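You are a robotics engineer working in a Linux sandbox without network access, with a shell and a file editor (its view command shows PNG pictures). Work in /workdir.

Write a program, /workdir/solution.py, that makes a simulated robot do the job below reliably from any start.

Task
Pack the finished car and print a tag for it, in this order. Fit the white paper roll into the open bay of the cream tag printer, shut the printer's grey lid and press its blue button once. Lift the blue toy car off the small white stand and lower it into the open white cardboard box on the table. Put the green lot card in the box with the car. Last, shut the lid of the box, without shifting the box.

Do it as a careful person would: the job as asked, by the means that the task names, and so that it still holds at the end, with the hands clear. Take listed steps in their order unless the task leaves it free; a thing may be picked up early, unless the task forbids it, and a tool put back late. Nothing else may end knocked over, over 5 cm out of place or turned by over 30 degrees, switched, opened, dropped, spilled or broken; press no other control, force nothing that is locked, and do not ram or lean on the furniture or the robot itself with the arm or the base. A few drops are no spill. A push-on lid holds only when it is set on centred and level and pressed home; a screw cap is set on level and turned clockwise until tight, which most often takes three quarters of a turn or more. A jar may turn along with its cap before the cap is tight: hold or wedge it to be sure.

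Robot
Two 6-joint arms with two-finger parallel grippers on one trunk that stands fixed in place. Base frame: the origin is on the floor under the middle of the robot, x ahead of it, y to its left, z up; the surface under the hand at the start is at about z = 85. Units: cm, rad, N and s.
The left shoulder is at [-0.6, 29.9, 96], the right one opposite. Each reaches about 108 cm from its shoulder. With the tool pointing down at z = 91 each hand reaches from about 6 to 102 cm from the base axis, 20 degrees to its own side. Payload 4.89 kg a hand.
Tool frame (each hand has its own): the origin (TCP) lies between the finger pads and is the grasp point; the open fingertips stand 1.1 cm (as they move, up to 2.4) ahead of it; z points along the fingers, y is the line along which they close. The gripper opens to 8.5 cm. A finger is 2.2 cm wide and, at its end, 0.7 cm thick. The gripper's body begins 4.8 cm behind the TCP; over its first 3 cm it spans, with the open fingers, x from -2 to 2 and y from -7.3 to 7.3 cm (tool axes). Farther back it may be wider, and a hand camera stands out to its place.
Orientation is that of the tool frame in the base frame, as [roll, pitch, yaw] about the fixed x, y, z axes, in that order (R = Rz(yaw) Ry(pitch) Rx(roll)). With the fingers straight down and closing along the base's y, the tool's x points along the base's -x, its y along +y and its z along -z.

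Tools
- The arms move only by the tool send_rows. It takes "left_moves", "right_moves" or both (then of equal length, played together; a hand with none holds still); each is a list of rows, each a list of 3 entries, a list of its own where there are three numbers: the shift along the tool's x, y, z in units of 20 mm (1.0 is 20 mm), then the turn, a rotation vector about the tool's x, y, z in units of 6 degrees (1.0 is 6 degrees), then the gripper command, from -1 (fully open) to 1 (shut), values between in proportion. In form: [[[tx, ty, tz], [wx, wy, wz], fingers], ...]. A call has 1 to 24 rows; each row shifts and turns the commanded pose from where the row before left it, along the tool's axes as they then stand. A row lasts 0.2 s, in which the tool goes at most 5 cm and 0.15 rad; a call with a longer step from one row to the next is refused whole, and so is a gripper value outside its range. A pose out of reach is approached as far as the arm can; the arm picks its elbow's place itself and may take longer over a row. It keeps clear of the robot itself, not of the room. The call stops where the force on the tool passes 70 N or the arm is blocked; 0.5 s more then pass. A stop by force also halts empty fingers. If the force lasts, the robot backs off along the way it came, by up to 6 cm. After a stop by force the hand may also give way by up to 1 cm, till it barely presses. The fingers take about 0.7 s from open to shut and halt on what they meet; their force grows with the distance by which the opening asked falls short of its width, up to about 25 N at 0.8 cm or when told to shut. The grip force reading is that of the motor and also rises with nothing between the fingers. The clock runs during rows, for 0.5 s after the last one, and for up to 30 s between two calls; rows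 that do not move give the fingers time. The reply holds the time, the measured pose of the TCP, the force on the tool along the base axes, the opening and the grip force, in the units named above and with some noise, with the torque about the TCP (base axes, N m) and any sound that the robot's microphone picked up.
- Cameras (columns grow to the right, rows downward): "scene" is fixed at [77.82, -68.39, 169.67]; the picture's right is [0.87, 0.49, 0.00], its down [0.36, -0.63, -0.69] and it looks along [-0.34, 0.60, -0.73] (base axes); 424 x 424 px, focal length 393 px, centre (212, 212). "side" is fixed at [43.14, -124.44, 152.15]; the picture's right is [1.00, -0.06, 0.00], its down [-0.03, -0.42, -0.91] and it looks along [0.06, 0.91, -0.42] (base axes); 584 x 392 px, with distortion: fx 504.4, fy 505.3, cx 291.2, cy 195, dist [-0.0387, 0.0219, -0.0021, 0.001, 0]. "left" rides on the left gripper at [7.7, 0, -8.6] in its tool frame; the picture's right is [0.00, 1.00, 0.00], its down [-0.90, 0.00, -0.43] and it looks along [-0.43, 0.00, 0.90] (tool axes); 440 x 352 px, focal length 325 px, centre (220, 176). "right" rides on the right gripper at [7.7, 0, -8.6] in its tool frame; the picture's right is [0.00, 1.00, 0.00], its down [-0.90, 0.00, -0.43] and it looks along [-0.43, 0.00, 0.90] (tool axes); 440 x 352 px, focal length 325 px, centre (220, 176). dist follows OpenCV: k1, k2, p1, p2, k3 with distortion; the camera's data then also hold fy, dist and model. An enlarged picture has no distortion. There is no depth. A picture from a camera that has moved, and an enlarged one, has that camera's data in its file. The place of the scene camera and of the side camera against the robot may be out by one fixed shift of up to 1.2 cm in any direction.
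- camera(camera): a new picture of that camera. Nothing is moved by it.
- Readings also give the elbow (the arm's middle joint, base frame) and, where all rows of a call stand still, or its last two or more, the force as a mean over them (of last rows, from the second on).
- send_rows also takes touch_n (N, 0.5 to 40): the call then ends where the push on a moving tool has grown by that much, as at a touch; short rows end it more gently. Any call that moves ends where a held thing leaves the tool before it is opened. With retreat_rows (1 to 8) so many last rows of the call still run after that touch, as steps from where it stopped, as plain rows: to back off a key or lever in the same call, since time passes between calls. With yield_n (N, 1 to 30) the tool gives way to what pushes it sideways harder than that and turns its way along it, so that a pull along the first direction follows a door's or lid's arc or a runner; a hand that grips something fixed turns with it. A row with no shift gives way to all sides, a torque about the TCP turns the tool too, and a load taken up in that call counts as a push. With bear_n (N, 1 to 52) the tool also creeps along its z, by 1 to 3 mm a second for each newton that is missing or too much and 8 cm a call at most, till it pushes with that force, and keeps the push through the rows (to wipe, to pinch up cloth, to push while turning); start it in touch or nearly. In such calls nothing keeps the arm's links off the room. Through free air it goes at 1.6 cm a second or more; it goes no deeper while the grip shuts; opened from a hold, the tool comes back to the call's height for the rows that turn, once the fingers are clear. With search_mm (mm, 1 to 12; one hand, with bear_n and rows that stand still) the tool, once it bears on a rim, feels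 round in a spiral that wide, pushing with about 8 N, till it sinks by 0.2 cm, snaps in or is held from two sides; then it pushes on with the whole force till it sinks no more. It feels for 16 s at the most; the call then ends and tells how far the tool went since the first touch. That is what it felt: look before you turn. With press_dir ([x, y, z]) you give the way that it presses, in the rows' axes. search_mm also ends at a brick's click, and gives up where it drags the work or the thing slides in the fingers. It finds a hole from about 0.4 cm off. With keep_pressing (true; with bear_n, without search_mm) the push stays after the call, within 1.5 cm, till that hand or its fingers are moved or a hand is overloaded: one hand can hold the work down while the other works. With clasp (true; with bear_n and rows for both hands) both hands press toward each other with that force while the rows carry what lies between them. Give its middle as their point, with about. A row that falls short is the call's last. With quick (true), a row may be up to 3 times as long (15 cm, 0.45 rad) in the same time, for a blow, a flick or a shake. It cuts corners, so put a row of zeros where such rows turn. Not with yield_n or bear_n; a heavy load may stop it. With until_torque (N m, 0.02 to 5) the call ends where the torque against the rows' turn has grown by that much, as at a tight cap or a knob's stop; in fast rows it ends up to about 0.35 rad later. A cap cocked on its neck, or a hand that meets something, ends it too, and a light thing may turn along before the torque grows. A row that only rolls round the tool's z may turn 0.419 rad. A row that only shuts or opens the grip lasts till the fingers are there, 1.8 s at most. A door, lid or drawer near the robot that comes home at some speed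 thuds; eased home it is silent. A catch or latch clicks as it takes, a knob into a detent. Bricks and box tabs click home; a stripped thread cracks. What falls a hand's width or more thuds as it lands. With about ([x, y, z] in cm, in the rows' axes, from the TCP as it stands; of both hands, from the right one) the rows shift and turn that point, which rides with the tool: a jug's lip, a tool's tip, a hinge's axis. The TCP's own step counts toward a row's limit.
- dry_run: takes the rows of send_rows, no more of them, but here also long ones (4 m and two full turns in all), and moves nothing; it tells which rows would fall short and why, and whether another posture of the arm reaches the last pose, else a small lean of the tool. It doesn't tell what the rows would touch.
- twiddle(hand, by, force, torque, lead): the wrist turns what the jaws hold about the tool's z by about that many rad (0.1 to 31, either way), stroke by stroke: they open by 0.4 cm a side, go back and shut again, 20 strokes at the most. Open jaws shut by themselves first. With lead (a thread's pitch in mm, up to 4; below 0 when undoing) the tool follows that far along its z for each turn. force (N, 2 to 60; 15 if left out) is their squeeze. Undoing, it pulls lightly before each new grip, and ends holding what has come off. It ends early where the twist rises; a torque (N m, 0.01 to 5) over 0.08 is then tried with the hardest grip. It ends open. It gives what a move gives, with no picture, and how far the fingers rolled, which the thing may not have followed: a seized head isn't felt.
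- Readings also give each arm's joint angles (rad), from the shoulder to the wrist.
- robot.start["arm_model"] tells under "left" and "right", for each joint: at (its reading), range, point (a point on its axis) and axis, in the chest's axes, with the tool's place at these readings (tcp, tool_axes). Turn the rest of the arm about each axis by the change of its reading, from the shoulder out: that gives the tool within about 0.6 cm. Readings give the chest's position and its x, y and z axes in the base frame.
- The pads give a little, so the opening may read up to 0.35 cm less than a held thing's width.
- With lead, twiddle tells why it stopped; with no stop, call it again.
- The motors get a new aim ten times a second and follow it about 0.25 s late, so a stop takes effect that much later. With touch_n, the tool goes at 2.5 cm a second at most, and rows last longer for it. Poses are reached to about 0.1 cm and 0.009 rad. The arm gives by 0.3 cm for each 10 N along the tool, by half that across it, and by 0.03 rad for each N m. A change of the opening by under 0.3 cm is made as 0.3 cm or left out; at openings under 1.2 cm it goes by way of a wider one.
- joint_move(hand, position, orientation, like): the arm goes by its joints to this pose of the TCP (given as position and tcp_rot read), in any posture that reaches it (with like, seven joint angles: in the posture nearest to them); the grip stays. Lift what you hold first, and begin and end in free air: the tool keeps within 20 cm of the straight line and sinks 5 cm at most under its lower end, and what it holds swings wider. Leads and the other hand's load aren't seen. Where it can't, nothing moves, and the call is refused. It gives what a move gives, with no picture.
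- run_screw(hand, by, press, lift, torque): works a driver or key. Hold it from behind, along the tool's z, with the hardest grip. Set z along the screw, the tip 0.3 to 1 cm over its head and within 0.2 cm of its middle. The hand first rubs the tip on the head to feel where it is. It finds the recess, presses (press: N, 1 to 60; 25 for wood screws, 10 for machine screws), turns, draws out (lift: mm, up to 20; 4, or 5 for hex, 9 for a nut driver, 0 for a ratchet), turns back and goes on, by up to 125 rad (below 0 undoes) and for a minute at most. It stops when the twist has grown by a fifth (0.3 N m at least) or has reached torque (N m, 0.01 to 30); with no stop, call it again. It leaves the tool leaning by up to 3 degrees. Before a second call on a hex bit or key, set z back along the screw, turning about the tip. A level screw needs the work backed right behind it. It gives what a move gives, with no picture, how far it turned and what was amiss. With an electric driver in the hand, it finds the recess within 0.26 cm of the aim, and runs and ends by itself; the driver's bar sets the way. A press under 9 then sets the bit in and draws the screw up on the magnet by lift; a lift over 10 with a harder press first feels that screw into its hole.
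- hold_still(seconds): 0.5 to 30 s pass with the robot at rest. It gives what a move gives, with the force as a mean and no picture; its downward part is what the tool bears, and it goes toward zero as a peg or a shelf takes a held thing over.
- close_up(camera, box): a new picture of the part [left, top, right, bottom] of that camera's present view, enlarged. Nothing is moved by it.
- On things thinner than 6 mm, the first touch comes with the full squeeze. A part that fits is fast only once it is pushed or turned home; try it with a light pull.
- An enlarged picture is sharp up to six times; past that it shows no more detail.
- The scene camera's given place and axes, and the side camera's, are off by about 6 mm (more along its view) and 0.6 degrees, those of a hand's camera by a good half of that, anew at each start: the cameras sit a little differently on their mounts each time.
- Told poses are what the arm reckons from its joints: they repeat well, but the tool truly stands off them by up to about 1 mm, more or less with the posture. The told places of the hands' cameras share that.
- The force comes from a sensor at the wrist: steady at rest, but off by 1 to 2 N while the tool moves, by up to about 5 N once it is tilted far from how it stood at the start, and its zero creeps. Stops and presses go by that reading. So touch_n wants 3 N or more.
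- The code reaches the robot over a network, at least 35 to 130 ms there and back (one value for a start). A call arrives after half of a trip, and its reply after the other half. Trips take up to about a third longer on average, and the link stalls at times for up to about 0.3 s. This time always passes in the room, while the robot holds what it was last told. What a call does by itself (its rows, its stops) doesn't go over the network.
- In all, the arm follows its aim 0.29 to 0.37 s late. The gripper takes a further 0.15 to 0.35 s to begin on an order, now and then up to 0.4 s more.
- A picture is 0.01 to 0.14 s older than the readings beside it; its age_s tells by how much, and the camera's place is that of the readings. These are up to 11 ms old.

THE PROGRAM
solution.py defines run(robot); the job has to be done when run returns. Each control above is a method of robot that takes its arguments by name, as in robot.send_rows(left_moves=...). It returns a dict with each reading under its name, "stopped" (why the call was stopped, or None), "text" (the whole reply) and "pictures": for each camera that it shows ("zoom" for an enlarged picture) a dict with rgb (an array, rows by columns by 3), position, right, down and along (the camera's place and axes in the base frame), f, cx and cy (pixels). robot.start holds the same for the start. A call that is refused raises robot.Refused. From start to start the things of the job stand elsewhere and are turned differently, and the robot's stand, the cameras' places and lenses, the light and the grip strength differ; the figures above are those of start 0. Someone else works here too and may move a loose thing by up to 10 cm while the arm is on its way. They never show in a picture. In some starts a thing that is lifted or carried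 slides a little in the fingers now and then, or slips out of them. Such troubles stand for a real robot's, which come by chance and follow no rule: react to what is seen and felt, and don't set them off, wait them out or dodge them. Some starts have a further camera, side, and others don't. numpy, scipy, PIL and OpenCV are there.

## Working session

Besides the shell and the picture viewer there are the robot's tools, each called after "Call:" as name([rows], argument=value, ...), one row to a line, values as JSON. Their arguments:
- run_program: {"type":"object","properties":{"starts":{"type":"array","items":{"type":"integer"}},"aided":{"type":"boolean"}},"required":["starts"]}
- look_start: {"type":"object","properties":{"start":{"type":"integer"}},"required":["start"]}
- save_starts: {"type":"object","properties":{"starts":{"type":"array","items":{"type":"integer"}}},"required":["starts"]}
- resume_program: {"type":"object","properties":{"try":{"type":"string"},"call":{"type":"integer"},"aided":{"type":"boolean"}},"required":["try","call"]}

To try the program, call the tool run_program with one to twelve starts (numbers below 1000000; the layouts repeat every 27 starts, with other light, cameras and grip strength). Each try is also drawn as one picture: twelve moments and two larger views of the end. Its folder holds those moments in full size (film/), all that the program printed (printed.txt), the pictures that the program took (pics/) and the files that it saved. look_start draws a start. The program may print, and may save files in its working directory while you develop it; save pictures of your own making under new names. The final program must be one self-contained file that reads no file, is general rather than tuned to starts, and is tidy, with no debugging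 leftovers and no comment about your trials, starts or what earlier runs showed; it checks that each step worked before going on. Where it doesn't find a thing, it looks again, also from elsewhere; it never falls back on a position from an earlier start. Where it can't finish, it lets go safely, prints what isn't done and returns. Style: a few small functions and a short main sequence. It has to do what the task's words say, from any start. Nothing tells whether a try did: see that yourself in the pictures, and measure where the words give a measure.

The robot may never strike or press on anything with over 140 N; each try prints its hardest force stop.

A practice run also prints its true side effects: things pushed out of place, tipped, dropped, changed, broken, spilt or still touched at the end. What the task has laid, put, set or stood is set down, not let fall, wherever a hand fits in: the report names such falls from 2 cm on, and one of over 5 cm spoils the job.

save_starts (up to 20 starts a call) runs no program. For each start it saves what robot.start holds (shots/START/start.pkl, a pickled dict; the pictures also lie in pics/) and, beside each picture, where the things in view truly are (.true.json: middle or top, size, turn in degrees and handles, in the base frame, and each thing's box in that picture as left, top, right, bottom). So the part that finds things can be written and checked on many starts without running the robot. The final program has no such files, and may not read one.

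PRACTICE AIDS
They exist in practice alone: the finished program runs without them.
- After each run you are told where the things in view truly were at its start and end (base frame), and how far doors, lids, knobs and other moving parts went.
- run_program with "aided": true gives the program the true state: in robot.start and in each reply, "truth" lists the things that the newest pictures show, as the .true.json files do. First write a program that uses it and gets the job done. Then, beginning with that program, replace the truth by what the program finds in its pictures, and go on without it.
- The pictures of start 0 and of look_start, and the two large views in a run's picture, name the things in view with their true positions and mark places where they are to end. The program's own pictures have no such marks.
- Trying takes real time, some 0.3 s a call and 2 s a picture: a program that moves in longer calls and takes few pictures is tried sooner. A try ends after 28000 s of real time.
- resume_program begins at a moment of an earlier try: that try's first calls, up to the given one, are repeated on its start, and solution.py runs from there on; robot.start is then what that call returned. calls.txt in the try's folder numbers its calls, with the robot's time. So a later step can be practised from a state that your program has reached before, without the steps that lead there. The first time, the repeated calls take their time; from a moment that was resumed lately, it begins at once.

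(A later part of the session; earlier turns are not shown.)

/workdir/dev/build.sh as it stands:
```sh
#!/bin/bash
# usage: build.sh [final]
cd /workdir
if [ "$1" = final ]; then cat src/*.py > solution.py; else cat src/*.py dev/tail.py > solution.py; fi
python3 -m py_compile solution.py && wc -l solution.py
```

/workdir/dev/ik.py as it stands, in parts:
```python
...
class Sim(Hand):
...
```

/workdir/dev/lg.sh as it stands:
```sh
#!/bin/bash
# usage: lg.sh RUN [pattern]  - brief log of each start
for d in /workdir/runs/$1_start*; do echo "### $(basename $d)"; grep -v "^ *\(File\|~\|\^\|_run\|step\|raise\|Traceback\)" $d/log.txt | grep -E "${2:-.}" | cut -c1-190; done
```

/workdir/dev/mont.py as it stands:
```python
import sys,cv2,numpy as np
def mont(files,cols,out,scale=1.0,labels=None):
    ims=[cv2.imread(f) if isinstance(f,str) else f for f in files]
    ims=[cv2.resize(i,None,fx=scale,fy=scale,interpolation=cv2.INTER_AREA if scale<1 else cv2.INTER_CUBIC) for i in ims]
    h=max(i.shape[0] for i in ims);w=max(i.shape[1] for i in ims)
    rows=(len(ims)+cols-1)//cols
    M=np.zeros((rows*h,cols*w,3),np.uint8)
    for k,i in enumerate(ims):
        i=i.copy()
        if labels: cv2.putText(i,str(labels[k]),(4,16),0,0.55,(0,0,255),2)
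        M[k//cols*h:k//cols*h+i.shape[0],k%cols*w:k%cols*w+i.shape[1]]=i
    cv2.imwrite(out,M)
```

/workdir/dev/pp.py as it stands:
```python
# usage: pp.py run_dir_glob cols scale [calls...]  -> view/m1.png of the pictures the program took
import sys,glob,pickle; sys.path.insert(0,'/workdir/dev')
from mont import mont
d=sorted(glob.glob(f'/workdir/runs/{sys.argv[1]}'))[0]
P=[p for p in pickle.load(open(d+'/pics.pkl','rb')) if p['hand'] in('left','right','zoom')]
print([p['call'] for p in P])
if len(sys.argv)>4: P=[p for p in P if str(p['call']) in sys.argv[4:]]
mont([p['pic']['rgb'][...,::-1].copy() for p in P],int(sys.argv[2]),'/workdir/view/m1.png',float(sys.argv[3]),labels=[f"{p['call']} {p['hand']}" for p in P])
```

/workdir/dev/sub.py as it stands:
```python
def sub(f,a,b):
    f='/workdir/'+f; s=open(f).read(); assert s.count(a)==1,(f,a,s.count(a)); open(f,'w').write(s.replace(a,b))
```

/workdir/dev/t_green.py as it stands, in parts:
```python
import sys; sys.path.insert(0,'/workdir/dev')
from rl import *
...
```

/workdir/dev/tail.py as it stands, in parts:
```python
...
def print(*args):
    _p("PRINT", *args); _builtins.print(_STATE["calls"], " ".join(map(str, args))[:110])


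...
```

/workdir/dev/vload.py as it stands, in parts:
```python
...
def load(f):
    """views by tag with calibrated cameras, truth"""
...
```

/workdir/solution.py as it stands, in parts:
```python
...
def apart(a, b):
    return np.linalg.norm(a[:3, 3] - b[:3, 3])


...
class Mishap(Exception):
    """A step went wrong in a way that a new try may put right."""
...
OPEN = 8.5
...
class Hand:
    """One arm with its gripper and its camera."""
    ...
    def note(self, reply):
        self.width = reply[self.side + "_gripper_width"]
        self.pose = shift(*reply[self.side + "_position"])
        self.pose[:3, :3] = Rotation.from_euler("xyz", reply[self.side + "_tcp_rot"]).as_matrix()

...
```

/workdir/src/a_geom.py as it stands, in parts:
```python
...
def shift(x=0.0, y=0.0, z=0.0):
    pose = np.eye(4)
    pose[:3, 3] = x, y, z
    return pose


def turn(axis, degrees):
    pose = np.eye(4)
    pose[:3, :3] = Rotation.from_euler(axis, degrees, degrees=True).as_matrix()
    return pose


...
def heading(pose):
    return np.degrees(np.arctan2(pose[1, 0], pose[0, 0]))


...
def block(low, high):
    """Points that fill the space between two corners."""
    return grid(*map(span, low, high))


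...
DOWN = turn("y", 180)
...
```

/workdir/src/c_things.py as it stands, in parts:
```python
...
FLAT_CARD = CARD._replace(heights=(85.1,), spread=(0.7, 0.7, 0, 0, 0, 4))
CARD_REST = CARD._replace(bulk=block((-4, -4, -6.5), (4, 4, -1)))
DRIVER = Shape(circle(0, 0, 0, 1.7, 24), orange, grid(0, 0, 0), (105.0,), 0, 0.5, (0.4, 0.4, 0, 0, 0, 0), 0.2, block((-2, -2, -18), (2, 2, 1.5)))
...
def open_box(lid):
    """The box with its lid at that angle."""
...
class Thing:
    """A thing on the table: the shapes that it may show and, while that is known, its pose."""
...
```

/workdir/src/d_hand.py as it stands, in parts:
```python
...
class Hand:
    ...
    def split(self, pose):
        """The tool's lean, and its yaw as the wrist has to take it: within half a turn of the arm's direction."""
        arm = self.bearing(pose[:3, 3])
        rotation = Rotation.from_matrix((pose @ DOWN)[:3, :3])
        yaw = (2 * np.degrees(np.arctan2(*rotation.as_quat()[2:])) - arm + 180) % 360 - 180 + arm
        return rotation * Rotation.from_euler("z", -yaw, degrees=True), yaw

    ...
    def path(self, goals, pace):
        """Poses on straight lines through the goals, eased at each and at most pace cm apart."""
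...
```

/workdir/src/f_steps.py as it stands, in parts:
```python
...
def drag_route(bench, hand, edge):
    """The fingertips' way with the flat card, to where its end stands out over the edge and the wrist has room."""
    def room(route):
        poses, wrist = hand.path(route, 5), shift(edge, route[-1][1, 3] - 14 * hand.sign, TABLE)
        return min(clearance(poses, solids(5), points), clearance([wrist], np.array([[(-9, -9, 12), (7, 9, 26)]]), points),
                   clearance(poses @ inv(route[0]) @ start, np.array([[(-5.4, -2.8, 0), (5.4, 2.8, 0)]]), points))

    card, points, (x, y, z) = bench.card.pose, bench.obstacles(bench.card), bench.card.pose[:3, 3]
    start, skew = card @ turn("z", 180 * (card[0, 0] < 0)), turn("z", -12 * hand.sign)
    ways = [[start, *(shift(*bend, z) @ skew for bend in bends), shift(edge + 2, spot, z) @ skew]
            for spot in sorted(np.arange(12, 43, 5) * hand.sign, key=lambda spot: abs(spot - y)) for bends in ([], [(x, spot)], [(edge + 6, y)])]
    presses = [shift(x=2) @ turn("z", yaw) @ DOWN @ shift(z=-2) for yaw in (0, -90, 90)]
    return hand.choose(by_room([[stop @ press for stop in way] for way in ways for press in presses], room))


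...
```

```bash
cd /workdir && dev/lg.sh 035 "TRUTH (tag roll|lot card|tape)|PRINT" | sed -n '/start23/,/start8/p' | head -12; sed -n '/== pack_car /,/== pack_card/p' runs/035_start11/log.txt | grep -E "TRUTH|find car|check.*car|PRINT|SEAT|reseat|stopped" | cut -c1-150; cat > dev/boxmove.py <<'E'
import pickle,glob,sys,numpy as np
for d in sorted(glob.glob(f'/workdir/runs/{sys.argv[1]}_*')):
    P=pickle.load(open(d+'/pics.pkl','rb')); L=open(d+'/log.txt').read().split('\n')
    marks=[int(l[1:l.index(']')]) for l in L if '== pack_card' in l or '== shut_box' in l]+[9999]
    b0=[p['truth']['toy box'] for p in P if 'toy box' in p['truth']][0]; a=np.radians(b0['yaw']); R=np.array([[np.cos(a),np.sin(a)],[-np.sin(a),np.cos(a)]])
    out=[]
    for m in marks:
        t=[p['truth'] for p in P if p['call']<=m][-1]; b=t['toy box']
        out.append(f"{np.round(R@(np.array(b['centre'][:2])-b0['centre'][:2]),1)} {b['yaw']-b0['yaw']:+.0f}")
    c=t['toy car']; k=t['lot card']
    print(d[-11:],' | '.join(out),'car',np.round(R@(np.array(c['centre'][:2])-b['centre'][:2]),1),'card',np.round(R@(np.array(k['centre'][:2])-b['centre'][:2]),1),k.get('foot_top_z'))
E
python3 dev/boxmove.py 035; python3 dev/boxmove.py 034
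```

```text
### 035_start23
[37] PRINT Trouble: the roll slipped out of the fingers
[38] t=60.9 TRUTH tag roll [37.8, -26.5, 88.0] by 1.5 yaw -62.0 tilt 0 now None
[100] t=175.3 TRUTH tag roll [84.0, -25.6, 89.3] by 46.2 yaw 0.0 tilt 90 now None
[184] t=349.4 TRUTH lot card [38.4, -36.8, 92.4] by 0.9 yaw -92.0 tilt 21 now None
[204] t=388.0 TRUTH lot card [45.3, 10.3, 89.0] by 47.7 yaw 84.0 tilt 71 now None
[205] t=391.8 TRUTH lot card [45.2, 10.3, 88.9] by 0.1 yaw 84.0 tilt 67 now None
[230] PRINT All done.
### 035_start8
[86] check (other 0.66) car q 0.66 at [59.74 35.58 93.78] 55 err [-0.14 -0.06 -0.42] 0.3
[88] check (other 0.62) car q 0.63 at [59.61 35.46 94.43] 55 err [-0.32 -0.02  0.23] 0.1
[91] t=178.1 SEAT toy car left [ 1.03 -0.1   3.49] z 91.9 tilt 0 w 5.64 
[92] t=180.0 SEAT toy car left [ 0.96 -0.31 12.53] z 91.5 tilt 0 w 3.24 SLID
[92] t=180.0 send_rows stopped=stopped in row 6 (left hand): the held thing left the tool [] w=3.24,8.52
[92] PRINT Trouble: the car slipped out of the fingers
[93] t=181.5 TRUTH toy car [59.0, 34.1, 91.5] by 0.3 yaw -33.0 tilt 0 now None
[104] find car: none
[124] find car q 0.75 at [59.74 35.44 94.13] 57 err [-0.34  0.1  -0.07] -0.0
[136] check (other 0.64) car q 0.64 at [60.   35.56 93.8 ] 56 err [-0.1  -0.05 -0.4 ] -0.6
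[138] check (other 0.62) car q 0.62 at [59.93 35.41 94.39] 57 err [-0.27 -0.06  0.19] 0.4
[141] t=261.8 SEAT toy car left [1.11 0.   3.44] z 91.9 tilt 0 w 5.67 
[151] reseat car q 0.47 by [-0.63  0.    0.23] pivot 2.6 middle err [-0.18  0.01 -0.05] tilt 11 true 10
[159] t=295.0 send_rows stopped=stopped in row 7 (left hand): TOUCH [] w=5.64,8.52
[160] t=296.7 TRUTH toy car [40.1, 12.9, 88.9] by 28.5 yaw -145.0 tilt 0 now None
[167] find car q 0.72 at [40.92 11.48 91.62] -56 err [-0.24 -0.14  0.02] -0.9
035_start10 [-0.  -0.3] +0 | [-0.  -0.3] +0 | [-0.  -0.3] +0 car [-0.1 -0.5] card [-0.2  3.7] [85.4, 92.5]
035_start11 [ 0.  -0.1] +0 | [ 0.  -0.1] +0 | [ 0.  -0.1] +0 car [ 0.2 -0.5] card [-0.2  3.8] [85.4, 92.4]
035_start12 [0. 0.] +0 | [0. 0.] +0 | [0. 0.] +0 car [ 0.3 -0.4] card [-0.1  3.9] [85.4, 92.5]
035_start14 [ 0.  -0.1] +0 | [ 0.  -0.1] +0 | [ 0.  -0.1] +0 car [ 0.  -0.4] card [-0.3  3.8] [85.4, 92.4]
035_start15 [-0.  -0.2] +0 | [-0.  -0.2] +0 | [-0.  -0.2] +0 car [ 0.1 -0.5] card [-0.   3.7] [85.4, 92.4]
035_start23 [ 0.  -0.3] -1 | [ 0.  -0.3] -1 | [ 0.  -0.3] -1 car [ 0.1 -0.4] card [-0.1  3.8] [85.4, 92.4]
/035_start8 [-0.  -0.3] +0 | [-0.  -0.3] +0 | [-0.  -0.3] +0 car [-0.  -0.6] card [0.1 3.7] [85.4, 92.3]
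/035_start9 [-0.  -0.3] -1 | [-0.  -0.3] -1 | [-0.  -0.3] -1 car [-0.  -0.5] card [0.2 3.7] [85.4, 92.6]
/034_start0 [-0.  -0.2] -1 | [-0.  -0.1] -1 | [-0.  -0.1] -1 car [ 0.  -0.5] card [0.1 3.6] [85.4, 92.5]
/034_start1 [ 0.  -0.3] +0 | [ 0.  -0.3] +0 | [ 0.  -0.3] +0 car [ 0.  -0.5] card [0.  3.7] [85.4, 92.4]
/034_start2 [ 0.  -0.2] +1 | [-0.1 -0.2] +1 | [-0.1 -0.2] +1 car [ 0.5 -0.5] card [0.  3.8] [85.4, 92.4]
034_start23 [ 0.  -0.2] -1 | [ 0.  -0.2] -1 | [ 0.  -0.2] -1 car [ 0.  -0.4] card [-0.   3.8] [85.4, 92.4]
034_start25 [-0.  -0.1] +0 | [-0.  -0.1] +0 | [-0.  -0.1] +0 car [-0.1 -0.3] card [-0.1  3.9] [85.4, 92.5]
/034_start3 [ 0.  -0.1] +0 | [ 0.  -0.1] +0 | [ 0.  -0.1] +0 car [ 0.4 -0.4] card [0.1 3.8] [85.4, 92.7]
/034_start4 [-0.1 -0.2] +0 | [-0.1 -0.2] +0 | [-0.1 -0.2] +0 car [ 0.1 -0.6] card [-0.1  3.7] [85.4, 92.3]
/034_start5 [-0.  -0.2] -1 | [-0.  -0.2] -1 | [-0.  -0.2] -1 car [ 0.1 -0.5] card [0.1 3.8] [85.4, 92.4]
/034_start6 [-0.  -0.3] +1 | [-0.  -0.3] +1 | [-0.  -0.3] +1 car [-0.2 -0.6] card [0.2 3.8] [85.4, 92.3]
/034_start7 [-0.  -0.2] +0 | [-0.  -0.2] +0 | [-0.  -0.3] +0 car [-0.1 -0.4] card [-0.2  3.8] [85.4, 92.6]
```

```bash
cd /workdir && cat > dev/slides.py <<'E'
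import glob,re,sys,numpy as np
for d in sorted(glob.glob('/workdir/runs/0[2-9]*_start*')):
    if len(sys.argv)>1 and d.split('/')[-1][:3]<sys.argv[1]: continue
    try: L=open(d+'/log.txt').read().split('\n')
    except: continue
    ev=[];last={}
    for l in L:
        m=re.match(r'\[(\d+)\] t=\S+ SEAT (\w+ \w+) (\w+) \[(.*?)\] z (\S+) tilt (\S+) w (\S+) ?(SLID)?',l)
        if m:
            v=np.array(m[4].split(),float); k=(m[2],m[3])
            if m[8] and k in last and np.linalg.norm(v-last[k])>0.28: ev.append(f"{m[1]}:{m[2].split()[1]}{m[3][0].upper()} {np.round(v-last[k],1).tolist()}z{m[5]}".replace(', ',','))
            last[k]=v
        if 'slipped' in l: ev.append(l[1:l.index(']')]+':OUT '+l.split('the ')[1].split()[0])
        m=re.match(r'\[(\d+)\] .*TRUTH (tag roll|toy box|toy car|lot card) .* by (\S+)',l)
    if ev: print(d[14:],'; '.join(ev))
E
python3 dev/slides.py | cut -c1-330; ls -d runs/0[2-9]*_start* | wc -l
```

```text
023_start14 142:cardL [4.1,-0.0,-7.0]z125.6; 143:cardL [3.9,0.5,-4.6]z126.5; 144:cardL [-0.5,-41.5,-1.1]z85.0; 147:cardL [0.2,23.0,48.7]z85.0; 148:cardL [-10.6,-32.2,-3.4]z85.0; 151:cardL [1.0,34.4,-5.3]z85.0; 154:cardL [-13.9,6.7,1.2]z85.0; 155:cardL [-2.4,24.7,-9.0]z85.0; 163:cardL [2.1,-11.8,4.7]z85.0; 170:cardL [0.1,-0.1,6.0
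024_start15 29:OUT roll; 118:OUT car
025_start22 30:OUT roll; 69:OUT roll; 106:OUT roll; 258:cardL [1.6,1.0,32.3]z85.0; 258:OUT card
025_start31 207:cardL [0.4,0.0,0.5]z116.8
025_start32 43:rollR [0.1,0.1,0.6]z99.4
025_start37 144:cardL [0.6,-0.1,0.3]z119.6; 158:cardL [0.1,-0.0,0.5]z98.7
025_start39 143:cardL [0.3,-0.0,0.1]z119.9
033_start19 43:rollR [0.1,0.0,0.4]z100.0
033_start20 43:rollR [-0.0,-0.0,0.6]z113.0
033_start23 44:rollR [0.1,-0.1,0.5]z96.7; 202:cardR [0.1,-0.1,0.3]z113.1; 216:cardR [0.2,0.1,0.2]z89.8
034_start23 50:rollR [0.1,0.0,0.4]z99.9; 281:cardR [0.4,-0.1,0.4]z105.7
034_start6 50:rollR [0.1,0.0,0.4]z100.0
035_start11 92:carL [-0.1,-0.2,9.0]z91.5; 92:OUT car; 195:cardR [-0.3,-0.0,0.2]z113.3
035_start23 37:rollL [-0.0,-0.0,11.7]z88.0; 37:OUT roll
58
```

```bash
cd /workdir && cat > dev/exp_inject.py <<'E'

# ---- development only: drop things on purpose ----
import os as _os
_rng = np.random.default_rng(int.from_bytes(_os.urandom(4), "big"))
_PLAN = __PLAN__
_DONE = {}
_follow = Hand.follow


def _f(self, poses, **options):
    key = self.load and (self.load.thing.name + self.side[0].upper())
    if key in _PLAN:
        start = self.pose
        for k, pose in enumerate(poses):
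            _DONE[key] = _DONE.get(key, 0) + apart(start, pose); start = pose
            if _DONE[key] > _PLAN[key]:
                _follow(self, poses[:k + 1], **options)
                del _PLAN[key]
                row = lambda w: [[0, 0, 0], [0, 0, 0], 1 - 2 * w / OPEN]
                self.robot.send_rows(**{self.side + "_moves": [row(self.width + 1.5)] * 5})
                self.note(self.robot.send_rows(**{self.side + "_moves": [row(0)]}))
                self.load = None
                raise Mishap(f"INJECTED drop {key} after {_DONE[key]:.0f} at {self.pose[:3, 3].round()}")
    return _follow(self, poses, **options)


Hand.follow = _f
E
cat > dev/inj.sh <<'E'
#!/bin/bash
cd /workdir; dev/build.sh >/dev/null; python3 - "$1" <<'P'
import sys
open('solution.py','a').write(open('dev/exp_inject.py').read().replace('__PLAN__',sys.argv[1]))
P
E
chmod +x dev/inj.sh; dev/inj.sh '{"rollL": _rng.uniform(2, 14), "carL": _rng.uniform(2, 12), "cardR": _rng.uniform(1, 16)}'; tail -25 solution.py | head -6
```

```text
import os as _os
_rng = np.random.default_rng(int.from_bytes(_os.urandom(4), "big"))
_PLAN = {"rollL": _rng.uniform(2, 14), "carL": _rng.uniform(2, 12), "cardR": _rng.uniform(1, 16)}
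_DONE = {}
_follow = Hand.follow
```

Call:
run_program(starts=[17,18,22,26,13,16], aided=true)

```text
start 17: the program ran to its end; ended at 943 s after 495 calls; force stops 0; side effects: card was dropped, not set down; lot card was let fall 9 cm into its place; picture: runs/036_start17/film.png
truly, at the start (base frame, cm): tag roll middle [48.0, -8.7, 88.0], turned 62.0 degrees; printer lid middle [94.1, -25.5, 98.4], turned to 80.0 degrees (shut 0.0, open 105.0); print button middle [82.5, -28.9, 93.5], slid to -0.0 (shut 0.0, open 0.3); toy car middle [63.7, 34.2, 91.5], turned -35.0 degrees; toy box middle [43.7, 9.8, 89.3], turned -6.0 degrees; lot card middle [44.0, -37.0, 91.7], turned -90.0 degrees; box lid middle [44.3, 16.4, 99.8], turned to 100.0 degrees (shut 0.0, open 150.0); tape measure middle [44.0, -37.0, 88.3], turned -90.0 degrees; cordless screwdriver middle [68.5, -11.5, 97.5], turned -90.0 degrees; spare wheel middle [60.7, -25.3, 86.0], turned -47.0 degrees; parts tray middle [62.5, -24.5, 86.8], turned -88.0 degrees; spare wheel middle [60.8, -21.5, 86.0], turned -82.0 degrees; start button middle [66.9, 6.5, 88.7], slid to -0.0 (shut 0.0, open 0.3); bonnet screw middle [61.8, 31.5, 92.3], turned -35.0 degrees; car roof middle [61.0, 16.5, 85.3], turned -80.0 degrees; spare wheel middle [64.1, -27.2, 86.0], turned -71.0 degrees
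truly, at the end (base frame, cm): tag roll middle [89.2, -25.5, 89.2], turned 0.0 degrees; printer lid middle [90.1, -25.5, 93.9], turned to -0.0 degrees (shut 0.0, open 105.0); print button middle [82.5, -28.9, 93.5], slid to -0.0 (shut 0.0, open 0.3); toy car middle [43.7, 9.2, 88.9], turned -97.0 degrees; toy box middle [43.7, 9.7, 89.3], turned -6.0 degrees; lot card middle [38.4, -35.1, 85.0], turned -92.0 degrees; box lid middle [44.4, 16.3, 99.8], turned to 100.5 degrees (shut 0.0, open 150.0); tape measure middle [44.0, -37.0, 88.3], turned -90.0 degrees; bench scale tare button middle [59.9, -54.0, 86.9], slid to -0.0 (shut 0.0, open 0.2); bench scale middle [68.5, -48.5, 85.9], turned -90.0 degrees
truly, parts that move: printer lid turns from 0 (shut) to 105 (open) degrees: 80 at the start, -0 to 80 on the way, -0 at the end; print button slides from 0 (shut) to 3 (open) mm: -0 at the start, -0 to 2.5 on the way, -0 at the end; box lid turns from 0 (shut) to 150 (open) degrees: 100 at the start, 100 to 100.5 on the way, 100.5 at the end; start button slides from 0 (shut) to 3 (open) mm: -0 at the start, -0 to -0 on the way, -0 at the end; rear right wheel turns from 0 (shut) to 360 (open) degrees: 0 at the start, -1.5 to 0 on the way, -0.9 at the end; front right wheel turns from 0 (shut) to 360 (open) degrees: 0 at the start, -1.5 to 0 on the way, -0.9 at the end; direction switch slides from -5 (shut) to 5 (open) mm: -5 at the start, -5 to -5 on the way, -5 at the end; bench scale tare button slides from 0 (shut) to 2 (open) mm: -0 at the start, -0 to -0 on the way, -0 at the end
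43 Trouble: INJECTED drop rollL after 11 at [ 48.  -2. 101.]
142 Trouble: the car slipped out of the fingers
193 Trouble: INJECTED drop carL after 5 at [64. 35. 95.]
293 Trouble: INJECTED drop cardR after 3 at [ 48. -37.  97.]
343 Trouble: the right hand has no way to get there
367 Trouble: the right hand has no way to get there
391 Trouble: the right hand has no way to get there
415 Trouble: the right hand has no way to get there
439 Trouble: the right hand has no way to get there
463 Trouble: the right hand has no way to get there
487 Trouble: the right hand has no way to get there
495 Not done: put the card in the box; shut the box

start 18: the program ran to its end; ended at 907 s after 445 calls; force stops 0; side effects: card was dropped, not set down; lot card was let fall 12 cm into its place; picture: runs/036_start18/film.png
truly, at the start (base frame, cm): tag roll middle [38.7, -23.2, 88.0], turned -171.0 degrees; printer lid middle [94.1, -25.5, 98.4], turned to 80.0 degrees (shut 0.0, open 105.0); print button middle [82.5, -28.9, 93.5], slid to -0.0 (shut 0.0, open 0.3); toy car middle [63.7, 34.2, 91.5], turned -35.0 degrees; toy box middle [43.5, 4.1, 89.3], turned 106.0 degrees; lot card middle [43.9, -37.0, 91.7], turned -90.0 degrees; box lid middle [37.2, 2.3, 99.8], turned to 100.0 degrees (shut 0.0, open 150.0); direction switch middle [66.5, -11.5, 103.9], slid to -0.5 (shut -0.5, open 0.5); tape measure middle [44.0, -37.0, 88.3], turned -90.0 degrees; cordless screwdriver middle [68.5, -11.5, 97.5], turned -90.0 degrees
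truly, at the end (base frame, cm): tag roll middle [89.2, -25.6, 89.3], turned -180.0 degrees; printer lid middle [90.1, -25.5, 93.9], turned to -0.0 degrees (shut 0.0, open 105.0); print button middle [82.5, -28.9, 93.5], slid to -0.0 (shut 0.0, open 0.3); toy car middle [44.0, 4.4, 88.9], turned -164.0 degrees; toy box middle [43.6, 4.1, 89.3], turned 106.0 degrees; lot card middle [38.4, -35.6, 85.0], turned -91.0 degrees; box lid middle [37.3, 2.3, 99.8], turned to 100.3 degrees (shut 0.0, open 150.0); tape measure middle [44.0, -37.0, 88.3], turned -90.0 degrees; bench scale tare button middle [59.9, -54.0, 86.9], slid to -0.0 (shut 0.0, open 0.2); bench scale middle [68.5, -48.5, 85.9], turned -90.0 degrees
truly, parts that move: printer lid turns from 0 (shut) to 105 (open) degrees: 80 at the start, -0 to 80 on the way, -0 at the end; print button slides from 0 (shut) to 3 (open) mm: -0 at the start, -0 to 2.4 on the way, -0 at the end; box lid turns from 0 (shut) to 150 (open) degrees: 100 at the start, 100 to 100.3 on the way, 100.3 at the end; direction switch slides from -5 (shut) to 5 (open) mm: -5 at the start, -5 to -5 on the way, -5 at the end; front right wheel turns from 0 (shut) to 360 (open) degrees: 0 at the start, -2.1 to 1 on the way, 1 at the end; rear right wheel turns from 0 (shut) to 360 (open) degrees: 0 at the start, -0.7 to 1.4 on the way, 1.4 at the end; front left wheel turns from 0 (shut) to 360 (open) degrees: 0 at the start, 0 to 0.9 on the way, 0.9 at the end; rear left wheel turns from 0 (shut) to 360 (open) degrees: 0 at the start, 0 to 0.7 on the way, 0.7 at the end
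39 Trouble: INJECTED drop rollL after 14 at [ 39. -23. 105.]
142 Trouble: INJECTED drop carL after 7 at [ 64.  35. 102.]
243 Trouble: INJECTED drop cardR after 5 at [ 48. -37.  99.]
293 Trouble: the right hand has no way to get there
317 Trouble: the right hand has no way to get there
341 Trouble: the right hand has no way to get there
365 Trouble: the right hand has no way to get there
389 Trouble: the right hand has no way to get there
413 Trouble: the right hand has no way to get there
437 Trouble: the right hand has no way to get there
445 Not done: put the card in the box; shut the box

start 22: the program ran to its end; ended at 1138 s after 585 calls; force stops 0; side effects: card was dropped, not set down; lot card was let fall 18 cm into its place; picture: runs/036_start22/film.png
truly, at the start (base frame, cm): tag roll middle [35.9, -18.5, 88.0], turned 50.0 degrees; printer lid middle [89.1, -30.5, 98.4], turned to 80.0 degrees (shut 0.0, open 105.0); print button middle [77.5, -33.9, 93.5], slid to -0.0 (shut 0.0, open 0.3); toy car middle [58.7, 29.2, 91.5], turned -35.0 degrees; toy box middle [38.1, 2.2, 89.3], turned 10.0 degrees; lot card middle [39.0, -42.0, 91.7], turned -90.0 degrees; box lid middle [36.9, 8.7, 99.8], turned to 100.0 degrees (shut 0.0, open 150.0); direction switch middle [61.6, -16.5, 103.9], slid to -0.5 (shut -0.5, open 0.5); tape measure middle [39.0, -42.0, 88.3], turned -90.0 degrees; cordless screwdriver middle [63.5, -16.5, 97.5], turned -90.0 degrees; spare wheel middle [55.7, -30.3, 86.0], turned -47.0 degrees; parts tray middle [57.5, -29.5, 86.8], turned -88.0 degrees; spare wheel middle [55.8, -26.5, 86.0], turned -82.0 degrees; spare wheel middle [59.1, -32.2, 86.0], turned -71.0 degrees; spare wheel middle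 [59.3, -28.1, 86.0], turned -58.0 degrees; front right wheel middle [52.9, 27.3, 89.7], turned to 0.0 degrees (shut 0.0, open 360.0)
truly, at the end (base frame, cm): tag roll middle [84.3, -30.6, 89.2], turned -180.0 degrees; printer lid middle [85.1, -30.5, 93.9], turned to -0.0 degrees (shut 0.0, open 105.0); print button middle [77.5, -33.9, 93.5], slid to -0.0 (shut 0.0, open 0.3); toy car middle [38.2, 1.5, 88.9], turned -80.0 degrees; toy box middle [38.2, 2.0, 89.3], turned 10.0 degrees; lot card middle [32.7, -42.3, 85.0], turned -94.0 degrees; box lid middle [37.0, 8.5, 99.8], turned to 100.5 degrees (shut 0.0, open 150.0); tape measure middle [39.0, -42.0, 88.3], turned -90.0 degrees; bench scale tare button middle [54.9, -59.0, 86.9], slid to -0.0 (shut 0.0, open 0.2); bench scale middle [63.5, -53.5, 85.9], turned -90.0 degrees; spare wheel middle [55.7, -30.3, 86.0], turned -47.0 degrees; direction switch middle [61.6, -16.5, 103.9], slid to -0.5 (shut -0.5, open 0.5); car roof middle [43.2, 86.1, 93.3], turned -90.0 degrees; spare wheel middle [59.1, -32.2, 86.0], turned -71.0 degrees; rear left wheel middle [47.2, 82.4, 89.4], turned to 0.1 degrees (shut 0.0, open 360.0)
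truly, parts that move: printer lid turns from 0 (shut) to 105 (open) degrees: 80 at the start, -0 to 80 on the way, -0 at the end; print button slides from 0 (shut) to 3 (open) mm: -0 at the start, -0 to 2.3 on the way, -0 at the end; box lid turns from 0 (shut) to 150 (open) degrees: 100 at the start, 100 to 100.5 on the way, 100.5 at the end; direction switch slides from -5 (shut) to 5 (open) mm: -5 at the start, -5 to -5 on the way, -5 at the end; front right wheel turns from 0 (shut) to 360 (open) degrees: 0 at the start, 0 to 15 on the way, 15 at the end; rear left wheel turns from 0 (shut) to 360 (open) degrees: 0 at the start, -0.7 to 0.6 on the way, 0.1 at the end; rear left wheel turns from 0 (shut) to 360 (open) degrees: 0 at the start, 0 to 0 on the way, 0 at the end; rear left wheel turns from 0 (shut) to 360 (open) degrees: 0.1 at the start, 0.1 to 0.1 on the way, 0.1 at the end
37 Trouble: the roll slipped out of the fingers
83 Trouble: INJECTED drop rollL after 8 at [ 36. -19.  91.]
129 Trouble: the roll slipped out of the fingers
232 Trouble: INJECTED drop carL after 5 at [ 59.  30. 100.]
282 Trouble: the car slipped out of the fingers
383 Trouble: INJECTED drop cardR after 13 at [ 43. -42. 107.]
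433 Trouble: the right hand has no way to get there
457 Trouble: the right hand has no way to get there
481 Trouble: the right hand has no way to get there
505 Trouble: the right hand has no way to get there
529 Trouble: the right hand has no way to get there
553 Trouble: the right hand has no way to get there
577 Trouble: the right hand has no way to get there
585 Not done: put the card in the box; shut the box

start 26: the program ran to its end; ended at 913 s after 445 calls; force stops 0; side effects: card was dropped, not set down; lot card was let fall 13 cm into its place; picture: runs/036_start26/film.png
truly, at the start (base frame, cm): tag roll middle [35.3, -22.8, 88.0], turned -6.0 degrees; printer lid middle [89.1, -25.5, 98.4], turned to 80.0 degrees (shut 0.0, open 105.0); print button middle [77.5, -28.9, 93.5], slid to -0.0 (shut 0.0, open 0.3); toy car middle [58.7, 34.2, 91.5], turned -35.0 degrees; toy box middle [35.9, -3.3, 89.3], turned 111.0 degrees; lot card middle [39.0, -37.0, 91.7], turned -90.0 degrees; box lid middle [29.8, -5.7, 99.8], turned to 100.0 degrees (shut 0.0, open 150.0); direction switch middle [61.6, -11.5, 103.9], slid to -0.5 (shut -0.5, open 0.5); cordless screwdriver middle [63.5, -11.5, 97.5], turned -90.0 degrees; tape measure middle [39.0, -37.0, 88.3], turned -90.0 degrees; spare wheel middle [55.7, -25.3, 86.0], turned -47.0 degrees; parts tray middle [57.5, -24.5, 86.8], turned -88.0 degrees; spare wheel middle [55.8, -21.5, 86.0], turned -82.0 degrees; spare wheel middle [59.1, -27.2, 86.0], turned -71.0 degrees; spare wheel middle [59.3, -23.1, 86.0], turned -58.0 degrees; spare screw middle [53.0, -10.6, 85.8], turned -130.0 degrees
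truly, at the end (base frame, cm): tag roll middle [84.8, -25.5, 89.3], turned 0.0 degrees; printer lid middle [85.1, -25.5, 93.9], turned to -0.0 degrees (shut 0.0, open 105.0); print button middle [77.5, -28.9, 93.5], slid to -0.0 (shut 0.0, open 0.3); toy car middle [36.7, -3.2, 88.9], turned -157.0 degrees; toy box middle [36.1, -3.2, 89.3], turned 112.0 degrees; lot card middle [30.8, -35.5, 85.0], turned -96.0 degrees; box lid middle [29.9, -5.7, 99.8], turned to 100.8 degrees (shut 0.0, open 150.0); tape measure middle [39.0, -37.0, 88.3], turned -90.0 degrees; bench scale tare button middle [54.9, -54.0, 86.9], slid to -0.0 (shut 0.0, open 0.2); bench scale middle [63.5, -48.5, 85.9], turned -90.0 degrees
truly, parts that move: printer lid turns from 0 (shut) to 105 (open) degrees: 80 at the start, -0 to 80 on the way, -0 at the end; print button slides from 0 (shut) to 3 (open) mm: -0 at the start, -0 to 2.4 on the way, -0 at the end; box lid turns from 0 (shut) to 150 (open) degrees: 100 at the start, 100 to 100.8 on the way, 100.8 at the end; direction switch slides from -5 (shut) to 5 (open) mm: -5 at the start, -5 to -5 on the way, -5 at the end; rear right wheel turns from 0 (shut) to 360 (open) degrees: 0 at the start, -0.9 to 0.6 on the way, 0.6 at the end; front right wheel turns from 0 (shut) to 360 (open) degrees: 0 at the start, -3.8 to 5.8 on the way, 5.8 at the end; rear left wheel turns from 0 (shut) to 360 (open) degrees: 0 at the start, -3.8 to 0 on the way, -3.2 at the end; front left wheel turns from 0 (shut) to 360 (open) degrees: 0 at the start, -3.9 to 0 on the way, -3.1 at the end
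39 Trouble: INJECTED drop rollL after 8 at [ 35. -23.  98.]
142 Trouble: INJECTED drop carL after 7 at [ 59.  35. 102.]
243 Trouble: INJECTED drop cardR after 7 at [ 43. -37. 101.]
293 Trouble: the right hand has no way to get there
317 Trouble: the right hand has no way to get there
341 Trouble: the right hand has no way to get there
365 Trouble: the right hand has no way to get there
389 Trouble: the right hand has no way to get there
413 Trouble: the right hand has no way to get there
437 Trouble: the right hand has no way to get there
445 Not done: put the card in the box; shut the box

start 13: the program ran to its end; ended at 902 s after 443 calls; force stops 0; side effects: card was dropped, not set down; lot card was let fall 10 cm into its place; picture: runs/036_start13/film.png
truly, at the start (base frame, cm): tag roll middle [44.2, -6.0, 88.0], turned 7.0 degrees; printer lid middle [89.1, -30.5, 98.4], turned to 80.0 degrees (shut 0.0, open 105.0); print button middle [77.5, -33.9, 93.5], slid to -0.0 (shut 0.0, open 0.3); toy car middle [58.7, 29.2, 91.5], turned -35.0 degrees; toy box middle [38.5, 21.0, 89.3], turned 127.0 degrees; lot card middle [39.0, -42.0, 91.7], turned -90.0 degrees; box lid middle [33.2, 17.1, 99.8], turned to 100.0 degrees (shut 0.0, open 150.0); direction switch middle [61.6, -16.5, 103.9], slid to -0.5 (shut -0.5, open 0.5); cordless screwdriver middle [63.5, -16.5, 97.5], turned -90.0 degrees; bonnet screw middle [56.8, 26.5, 92.3], turned -35.0 degrees; car roof middle [56.0, 11.5, 85.3], turned -80.0 degrees; front right wheel middle [52.9, 27.3, 89.7], turned to 0.0 degrees (shut 0.0, open 360.0); start button middle [61.9, 1.5, 88.7], slid to -0.0 (shut 0.0, open 0.3); car roof middle [59.7, 30.6, 94.1], turned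 -35.0 degrees; roof screw middle [60.1, 31.2, 94.2], turned -35.0 degrees; stop button middle [61.9, -4.5, 88.7], slid to -0.0 (shut 0.0, open 0.3)
truly, at the end (base frame, cm): tag roll middle [84.0, -30.6, 89.3], turned 0.0 degrees; printer lid middle [85.1, -30.5, 93.9], turned to -0.0 degrees (shut 0.0, open 105.0); print button middle [77.5, -33.9, 93.5], slid to -0.0 (shut 0.0, open 0.3); toy car middle [39.0, 21.5, 88.9], turned -143.0 degrees; toy box middle [38.6, 21.1, 89.3], turned 127.0 degrees; lot card middle [33.1, -41.0, 85.0], turned -85.0 degrees; box lid middle [33.3, 17.1, 99.8], turned to 100.7 degrees (shut 0.0, open 150.0); tape measure middle [39.0, -42.0, 88.3], turned -90.0 degrees; bench scale tare button middle [54.9, -59.0, 86.9], slid to -0.0 (shut 0.0, open 0.2); bench scale middle [63.5, -53.5, 85.9], turned -90.0 degrees; front right wheel middle [39.0, 27.7, 87.1], turned to -6.3 degrees (shut 0.0, open 360.0); bonnet screw middle [37.0, 24.2, 89.7], turned -143.0 degrees; car roof middle [40.0, 20.1, 91.5], turned -143.0 degrees; spare wheel middle [55.7, -30.3, 86.0], turned -47.0 degrees; spare wheel middle [59.1, -32.2, 86.0], turned -71.0 degrees; roof screw middle [40.4, 19.6, 91.6], turned -143.0 degrees
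truly, parts that move: printer lid turns from 0 (shut) to 105 (open) degrees: 80 at the start, -0 to 80 on the way, -0 at the end; print button slides from 0 (shut) to 3 (open) mm: -0 at the start, -0 to 2.4 on the way, -0 at the end; box lid turns from 0 (shut) to 150 (open) degrees: 100 at the start, 100 to 100.7 on the way, 100.7 at the end; direction switch slides from -5 (shut) to 5 (open) mm: -5 at the start, -5 to -5 on the way, -5 at the end; front right wheel turns from 0 (shut) to 360 (open) degrees: 0 at the start, -6.3 to 0 on the way, -6.3 at the end; start button slides from 0 (shut) to 3 (open) mm: -0 at the start, -0 to -0 on the way, -0 at the end; stop button slides from 0 (shut) to 3 (open) mm: -0 at the start, -0 to -0 on the way, -0 at the end; rear right wheel turns from 0 (shut) to 360 (open) degrees: 0 at the start, -11.5 to 0 on the way, -11.5 at the end
38 Trouble: INJECTED drop rollL after 5 at [44. -6. 95.]
140 Trouble: INJECTED drop carL after 5 at [ 59.  30. 100.]
241 Trouble: INJECTED drop cardR after 3 at [ 43. -42.  97.]
291 Trouble: the right hand has no way to get there
315 Trouble: the right hand has no way to get there
339 Trouble: the right hand has no way to get there
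363 Trouble: the right hand has no way to get there
387 Trouble: the right hand has no way to get there
411 Trouble: the right hand has no way to get there
435 Trouble: the right hand has no way to get there
443 Not done: put the card in the box; shut the box

start 16: the program ran to its end; ended at 1083 s after 555 calls; force stops 0; side effects: card was dropped, not set down; lot card was let fall 11 cm into its place; picture: runs/036_start16/film.png
truly, at the start (base frame, cm): tag roll middle [45.6, -26.8, 88.0], turned 129.0 degrees; printer lid middle [89.1, -25.5, 98.4], turned to 80.0 degrees (shut 0.0, open 105.0); print button middle [77.5, -28.9, 93.5], slid to -0.0 (shut 0.0, open 0.3); toy car middle [58.7, 34.2, 91.5], turned -35.0 degrees; toy box middle [38.9, 12.9, 89.3], turned -117.0 degrees; lot card middle [38.9, -37.0, 91.7], turned -90.0 degrees; box lid middle [44.8, 9.9, 99.8], turned to 100.0 degrees (shut 0.0, open 150.0); direction switch middle [61.5, -11.5, 103.9], slid to -0.5 (shut -0.5, open 0.5); tape measure middle [39.0, -37.0, 88.3], turned -90.0 degrees; cordless screwdriver middle [63.5, -11.5, 97.5], turned -90.0 degrees; start button middle [61.9, 6.5, 88.7], slid to -0.0 (shut 0.0, open 0.3); car roof middle [56.0, 16.4, 85.3], turned -80.0 degrees; front right wheel middle [52.9, 32.3, 89.7], turned to 0.0 degrees (shut 0.0, open 360.0)
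truly, at the end (base frame, cm): tag roll middle [84.4, -25.4, 89.2], turned 179.0 degrees; printer lid middle [85.1, -25.5, 93.9], turned to -0.0 degrees (shut 0.0, open 105.0); print button middle [77.5, -28.9, 93.5], slid to -0.0 (shut 0.0, open 0.3); toy car middle [38.5, 12.9, 88.9], turned 152.0 degrees; toy box middle [38.9, 12.9, 89.3], turned -117.0 degrees; lot card middle [31.5, -35.9, 85.0], turned -97.0 degrees; box lid middle [44.8, 9.9, 99.8], turned to 100.1 degrees (shut 0.0, open 150.0); tape measure middle [39.0, -37.0, 88.3], turned -90.0 degrees; bench scale tare button middle [54.9, -54.0, 86.9], slid to -0.0 (shut 0.0, open 0.2); bench scale middle [63.5, -48.5, 85.9], turned -90.0 degrees
truly, parts that move: printer lid turns from 0 (shut) to 105 (open) degrees: 80 at the start, -0 to 80 on the way, -0 at the end; print button slides from 0 (shut) to 3 (open) mm: -0 at the start, -0 to 2.5 on the way, -0 at the end; box lid turns from 0 (shut) to 150 (open) degrees: 100 at the start, 100 to 100.1 on the way, 100.1 at the end; direction switch slides from -5 (shut) to 5 (open) mm: -5 at the start, -5 to -5 on the way, -5 at the end; start button slides from 0 (shut) to 3 (open) mm: -0 at the start, -0 to -0 on the way, -0 at the end; front right wheel turns from 0 (shut) to 360 (open) degrees: 0 at the start, 0 to 6.4 on the way, 5.3 at the end; front left wheel turns from 0 (shut) to 360 (open) degrees: 0 at the start, 0 to 33.8 on the way, 33.8 at the end; rear right wheel turns from 0 (shut) to 360 (open) degrees: 0 at the start, -27.6 to 0 on the way, -24.1 at the end
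39 Trouble: INJECTED drop rollL after 12 at [ 47. -27. 101.]
180 Trouble: INJECTED drop carL after 12 at [ 60.  35. 107.]
245 Trouble: the left hand didn't get through: stopped in row 4 (left hand): the force on the tool changed by as m
353 Trouble: INJECTED drop cardR after 5 at [ 43. -37.  99.]
403 Trouble: the right hand has no way to get there
427 Trouble: the right hand has no way to get there
451 Trouble: the right hand has no way to get there
475 Trouble: the right hand has no way to get there
499 Trouble: the right hand has no way to get there
523 Trouble: the right hand has no way to get there
547 Trouble: the right hand has no way to get there
555 Not done: put the card in the box; shut the box
```

```bash
cd /workdir && awk -F'[][]' '$2>=178 && $2<=312' runs/036_start16/log.txt | grep -E "TRUTH|car |PRINT|stopped|room|short" | cut -c1-170; python3 dev/pp.py '036_start17' 3 1.2 >/dev/null; grep -n "check.*card" runs/036_start17/log.txt | head -4 | cut -c1-120; python3 dev/pp.py '036_start17' 3 1.3 286 290 343
```

```text
[179] t=326.0 SEAT toy car left [ 1.17 -0.54 14.9 ] z 91.8 tilt 6 w 7.13 SLID
[179] t=326.0 send_rows stopped= ['heard: thud, thud'] w=7.13,8.53
[180] PRINT Trouble: INJECTED drop carL after 12 at [ 60.  35. 107.]
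[181] t=329.1 TRUTH toy car [59.5, 34.1, 91.8] by 0.9 yaw -42.0 tilt 6 now None
[212] find car q 0.64 at [61.1  35.37 94.66] 47 err [ 0.14 -0.34  0.16] -1.3
[221] room 2 of 2 9.64
[224] check (other 0.57) car q 0.57 at [61.02 35.36 94.44] 46 err [ 0.09 -0.29 -0.06] -1.9
[226] check (other 0.51) car q 0.51 at [61.04 35.3  94.48] 46 err [ 0.05 -0.35 -0.02] -2.4
[229] t=412.2 SEAT toy car left [1.36 0.06 3.42] z 92.0 tilt 4 w 5.72 
[238] reseat car q 0.45 by [ 0.36  0.   -1.11] pivot -6.7 middle err [-0.03 -0.19 -0.9 ] tilt 12 true 14
[245] t=441.8 send_rows stopped=stopped in row 4 (left hand): TOUCH [] w=5.72,8.53
[245] PRINT Trouble: the left hand didn't get through: stopped in row 4 (left hand): the force on the tool changed by as much as was asked; the commanded pose now lies on
[253] room 8 of 22 7.56
[257] t=471.2 send_rows stopped=stopped in row 11 (left hand): TOUCH [] w=5.67,8.53
[257] touch short 1.63
[258] t=472.4 TRUTH toy car [40.1, 40.4, 88.5] by 20.7 yaw -180.0 tilt 0 now None
[286] find car q 0.69 at [40.45 38.82 91.46] -90 err [-0.29  0.35  0.26] 0.2
[295] room 2 of 2 11.49
[299] check (other 0.70) car q 0.70 at [40.22 38.27 90.78] -89 err [ 0.26  0.12 -0.42] 0.8
[301] check (other 0.60) car q 0.60 at [40.11 38.63 91.39] -90 err [-0.1   0.01  0.19] 0.4
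[304] t=555.4 SEAT toy car left [1.26 0.08 3.45] z 88.9 tilt 0 w 5.64 
[312] reseat car q 0.51 by [ 0.05 -0.   -0.09] pivot 1.8 middle err [ 0.19 -0.13 -0.33] tilt 10 true 10
105:[284] check (other 0.87) card q 0.87 at [ 43.92 -37.04  91.79] 90 err [ 0.04 -0.08  0.09] -0.2
106:[288] check (other 0.63) card q 0.86 at [ 44.   -36.97  91.75] 90 err [-0.03  0.    0.05] -0.4
119:[343] check (other 0.69) card q 0.69 at [ 38.35 -35.17  85.1 ] 89 err [ 0.07 -0.05  0.1 ] 0.5
125:[367] check (other 0.68) card q 0.68 at [ 38.37 -35.15  85.1 ] 89 err [ 0.05 -0.03  0.1 ] 0.7
[0, 0, 1, 2, 5, 8, 11, 15, 18, 21, 24, 29, 31, 34, 36, 53, 55, 59, 62, 65, 69, 72, 75, 80, 82, 90, 91, 108, 117, 124, 129, 133, 136, 138, 154, 157, 160, 163, 167, 170, 173, 179, 183, 186, 188, 205, 208, 211, 214, 218, 221, 224, 230, 234, 237, 239, 249, 250, 251, 254, 256, 267, 272, 276, 281, 284, 288, 306, 311, 315, 320, 323, 326, 330, 333, 336, 340, 343, 355, 359, 364, 367, 379, 383, 388, 391, 403, 407, 412, 415, 427, 431, 436, 439, 451, 455, 460, 463, 475, 479, 484, 487]
```

View /workdir/view/m1.png

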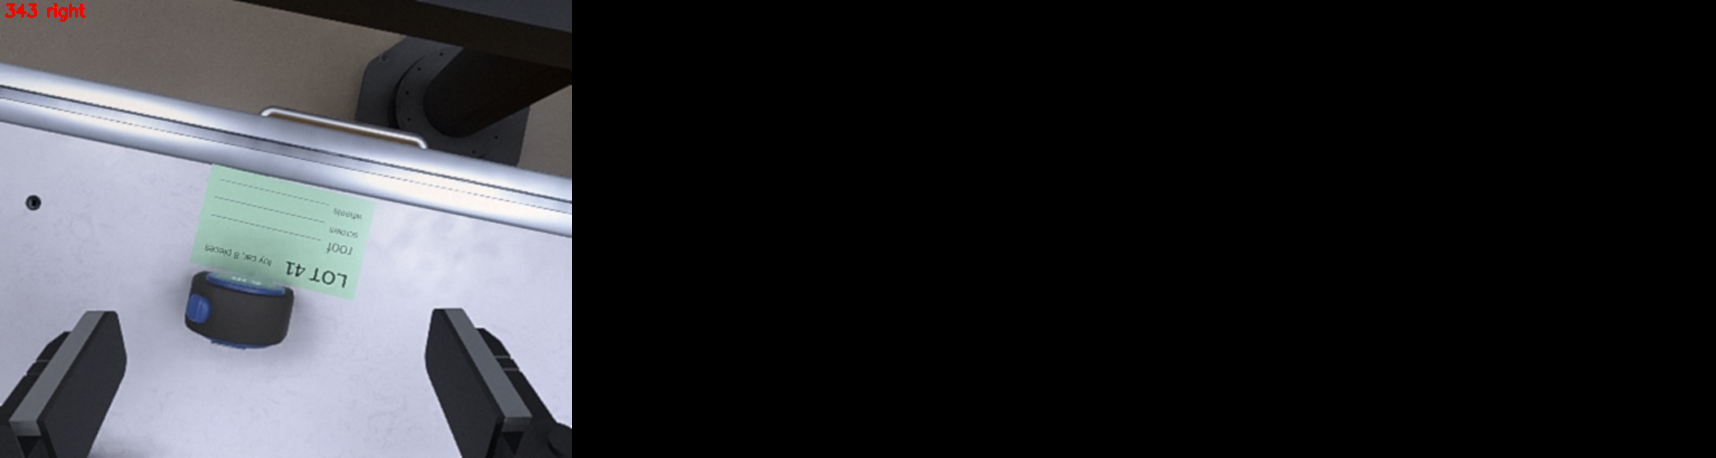

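```bash
cd /workdir && python3 - <<'E'
import sys; sys.path.insert(0,'/workdir/dev')
from sub import sub
sub('src/c_things.py','block((-4, -4, -6.5), (4, 4, -1))','block((-3.7, -2.1, -6.5), (3.7, 2.1, -0.5))')
E
cat dev/layouts.py | head -20; cat > dev/t_drag.py <<'E'
import sys,time,json; sys.path.insert(0,'/workdir/dev')
from ik import *
for f in sorted(glob.glob('/workdir/src/[ef]_*.py')): exec(open(f).read())
class B(Bench):
    def __init__(s,tape,box,yaw):
        s.card=Thing('card',FLAT_CARD); r=Thing('rest',CARD_REST); r.pose=shift(*tape,91.7)@turn('z',90)
        s.box=Thing('box',open_box(100)); s.box.pose=shift(*box,93.7)@turn('z',yaw)@shift(0,5.6,0); s.loose=[s.card,r,s.box]
def choose(s,options,route=None):
    if not len(options): raise Mishap('none')
    return options[0]
Sim.choose=choose
if __name__=='__main__':
  for tape,box,yaw,card,cy,edge in [((44,-37),(43.7,9.8),-6,(38.4,-35.1),-92,30),((39,-42),(38.1,2.2),10,(32.7,-42.3),-94,25),((39,-37),(35.9,-3.3),111,(30.8,-35.5),-96,25),((39,-42),(38.5,21),127,(33.1,-41),-85,25),((39,-37),(41.7,10.5),-95,(44.5,-35.3),-91,25),((39,-32),(36.5,18),-95,(33.2,-31),-91,25)]:
    b=B(tape,box,yaw); b.card.pose=shift(*card,85.1)@turn('z',cy); h=Sim('right'); t=time.time()
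    try:
        r=drag_route(b,h,edge); print([(p[:2,3].round(1).tolist(),round(heading(p@DOWN))) for p in r],round(time.time()-t,1))
    except Mishap: print('none',card)
E
python3 dev/t_drag.py
```

```text
import json,glob
def layout(s):
    T={}
    for f in glob.glob(f'/workdir/shots/{s}/**/*.true.json',recursive=True):
        j=json.load(open(f)); j=j if isinstance(j,list) else j['things']
        for t in j: T[t['name']]=t
    return T
if __name__=='__main__':
    for s in range(27):
        T=layout(s); g=lambda n:T.get(n,{}).get('centre',[0,0])[:2]
        print(s,'roll',g('tag roll'),'box',g('toy box'),T['toy box']['yaw'],'car',g('toy car'),'card',g('lot card'),'drv',g('cordless screwdriver'))
[([38.5, -33.1], -2), ([34.0, -31.6], -78)] 7.0
none (32.7, -42.3)
[([31.0, -33.5], -6), ([29.0, -41.6], -78)] 8.1
none (33.1, -41)
none (44.5, -35.3)
[([33.2, -29.0], -1), ([29.0, -26.6], -78)] 6.2
```

```bash
cd /workdir && python3 - <<'E'
import sys; sys.path.insert(0,'/workdir/dev')
from sub import sub
sub('src/f_steps.py','''    start, skew = card @ turn("z", 180 * (card[0, 0] < 0)), turn("z", -12 * hand.sign)
    ways = [[start, *(shift(*bend, z) @ skew for bend in bends), shift(edge + 2, spot, z) @ skew]
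            for spot in sorted(np.arange(12, 43, 5) * hand.sign, key=lambda spot: abs(spot - y)) for bends in ([], [(x, spot)], [(edge + 6, y)])]
''','''    start, front = card @ turn("z", 180 * (card[0, 0] < 0)), min(x, edge + 6)
    ways = [[start, *(shift(u - x, v - y) @ start for u, v in (bend, (front, spot))), shift(edge + 2, spot, z) @ turn("z", -12 * hand.sign)]
            for spot in sorted(np.arange(12, 48, 5) * hand.sign, key=lambda spot: abs(spot - y)) for bend in ((x, y), (x, spot), (front, y))]
''')
E
python3 dev/t_drag.py
```

```text
[([38.5, -33.1], -2), ([38.5, -33.1], -2), ([36.1, -35.0], -2), ([34.0, -36.6], -78)] 9.1
none (32.7, -42.3)
[([31.0, -33.5], -6), ([31.0, -33.5], -6), ([31.0, -45.0], -6), ([29.0, -46.6], -78)] 7.9
none (33.1, -41)
[([44.5, -33.3], -1), ([44.5, -25.0], -1), ([31.0, -25.0], -1), ([29.0, -26.6], -78)] 8.2
[([33.2, -29.0], -1), ([33.2, -29.0], -1), ([31.0, -30.0], -1), ([29.0, -31.6], -78)] 8.6
```

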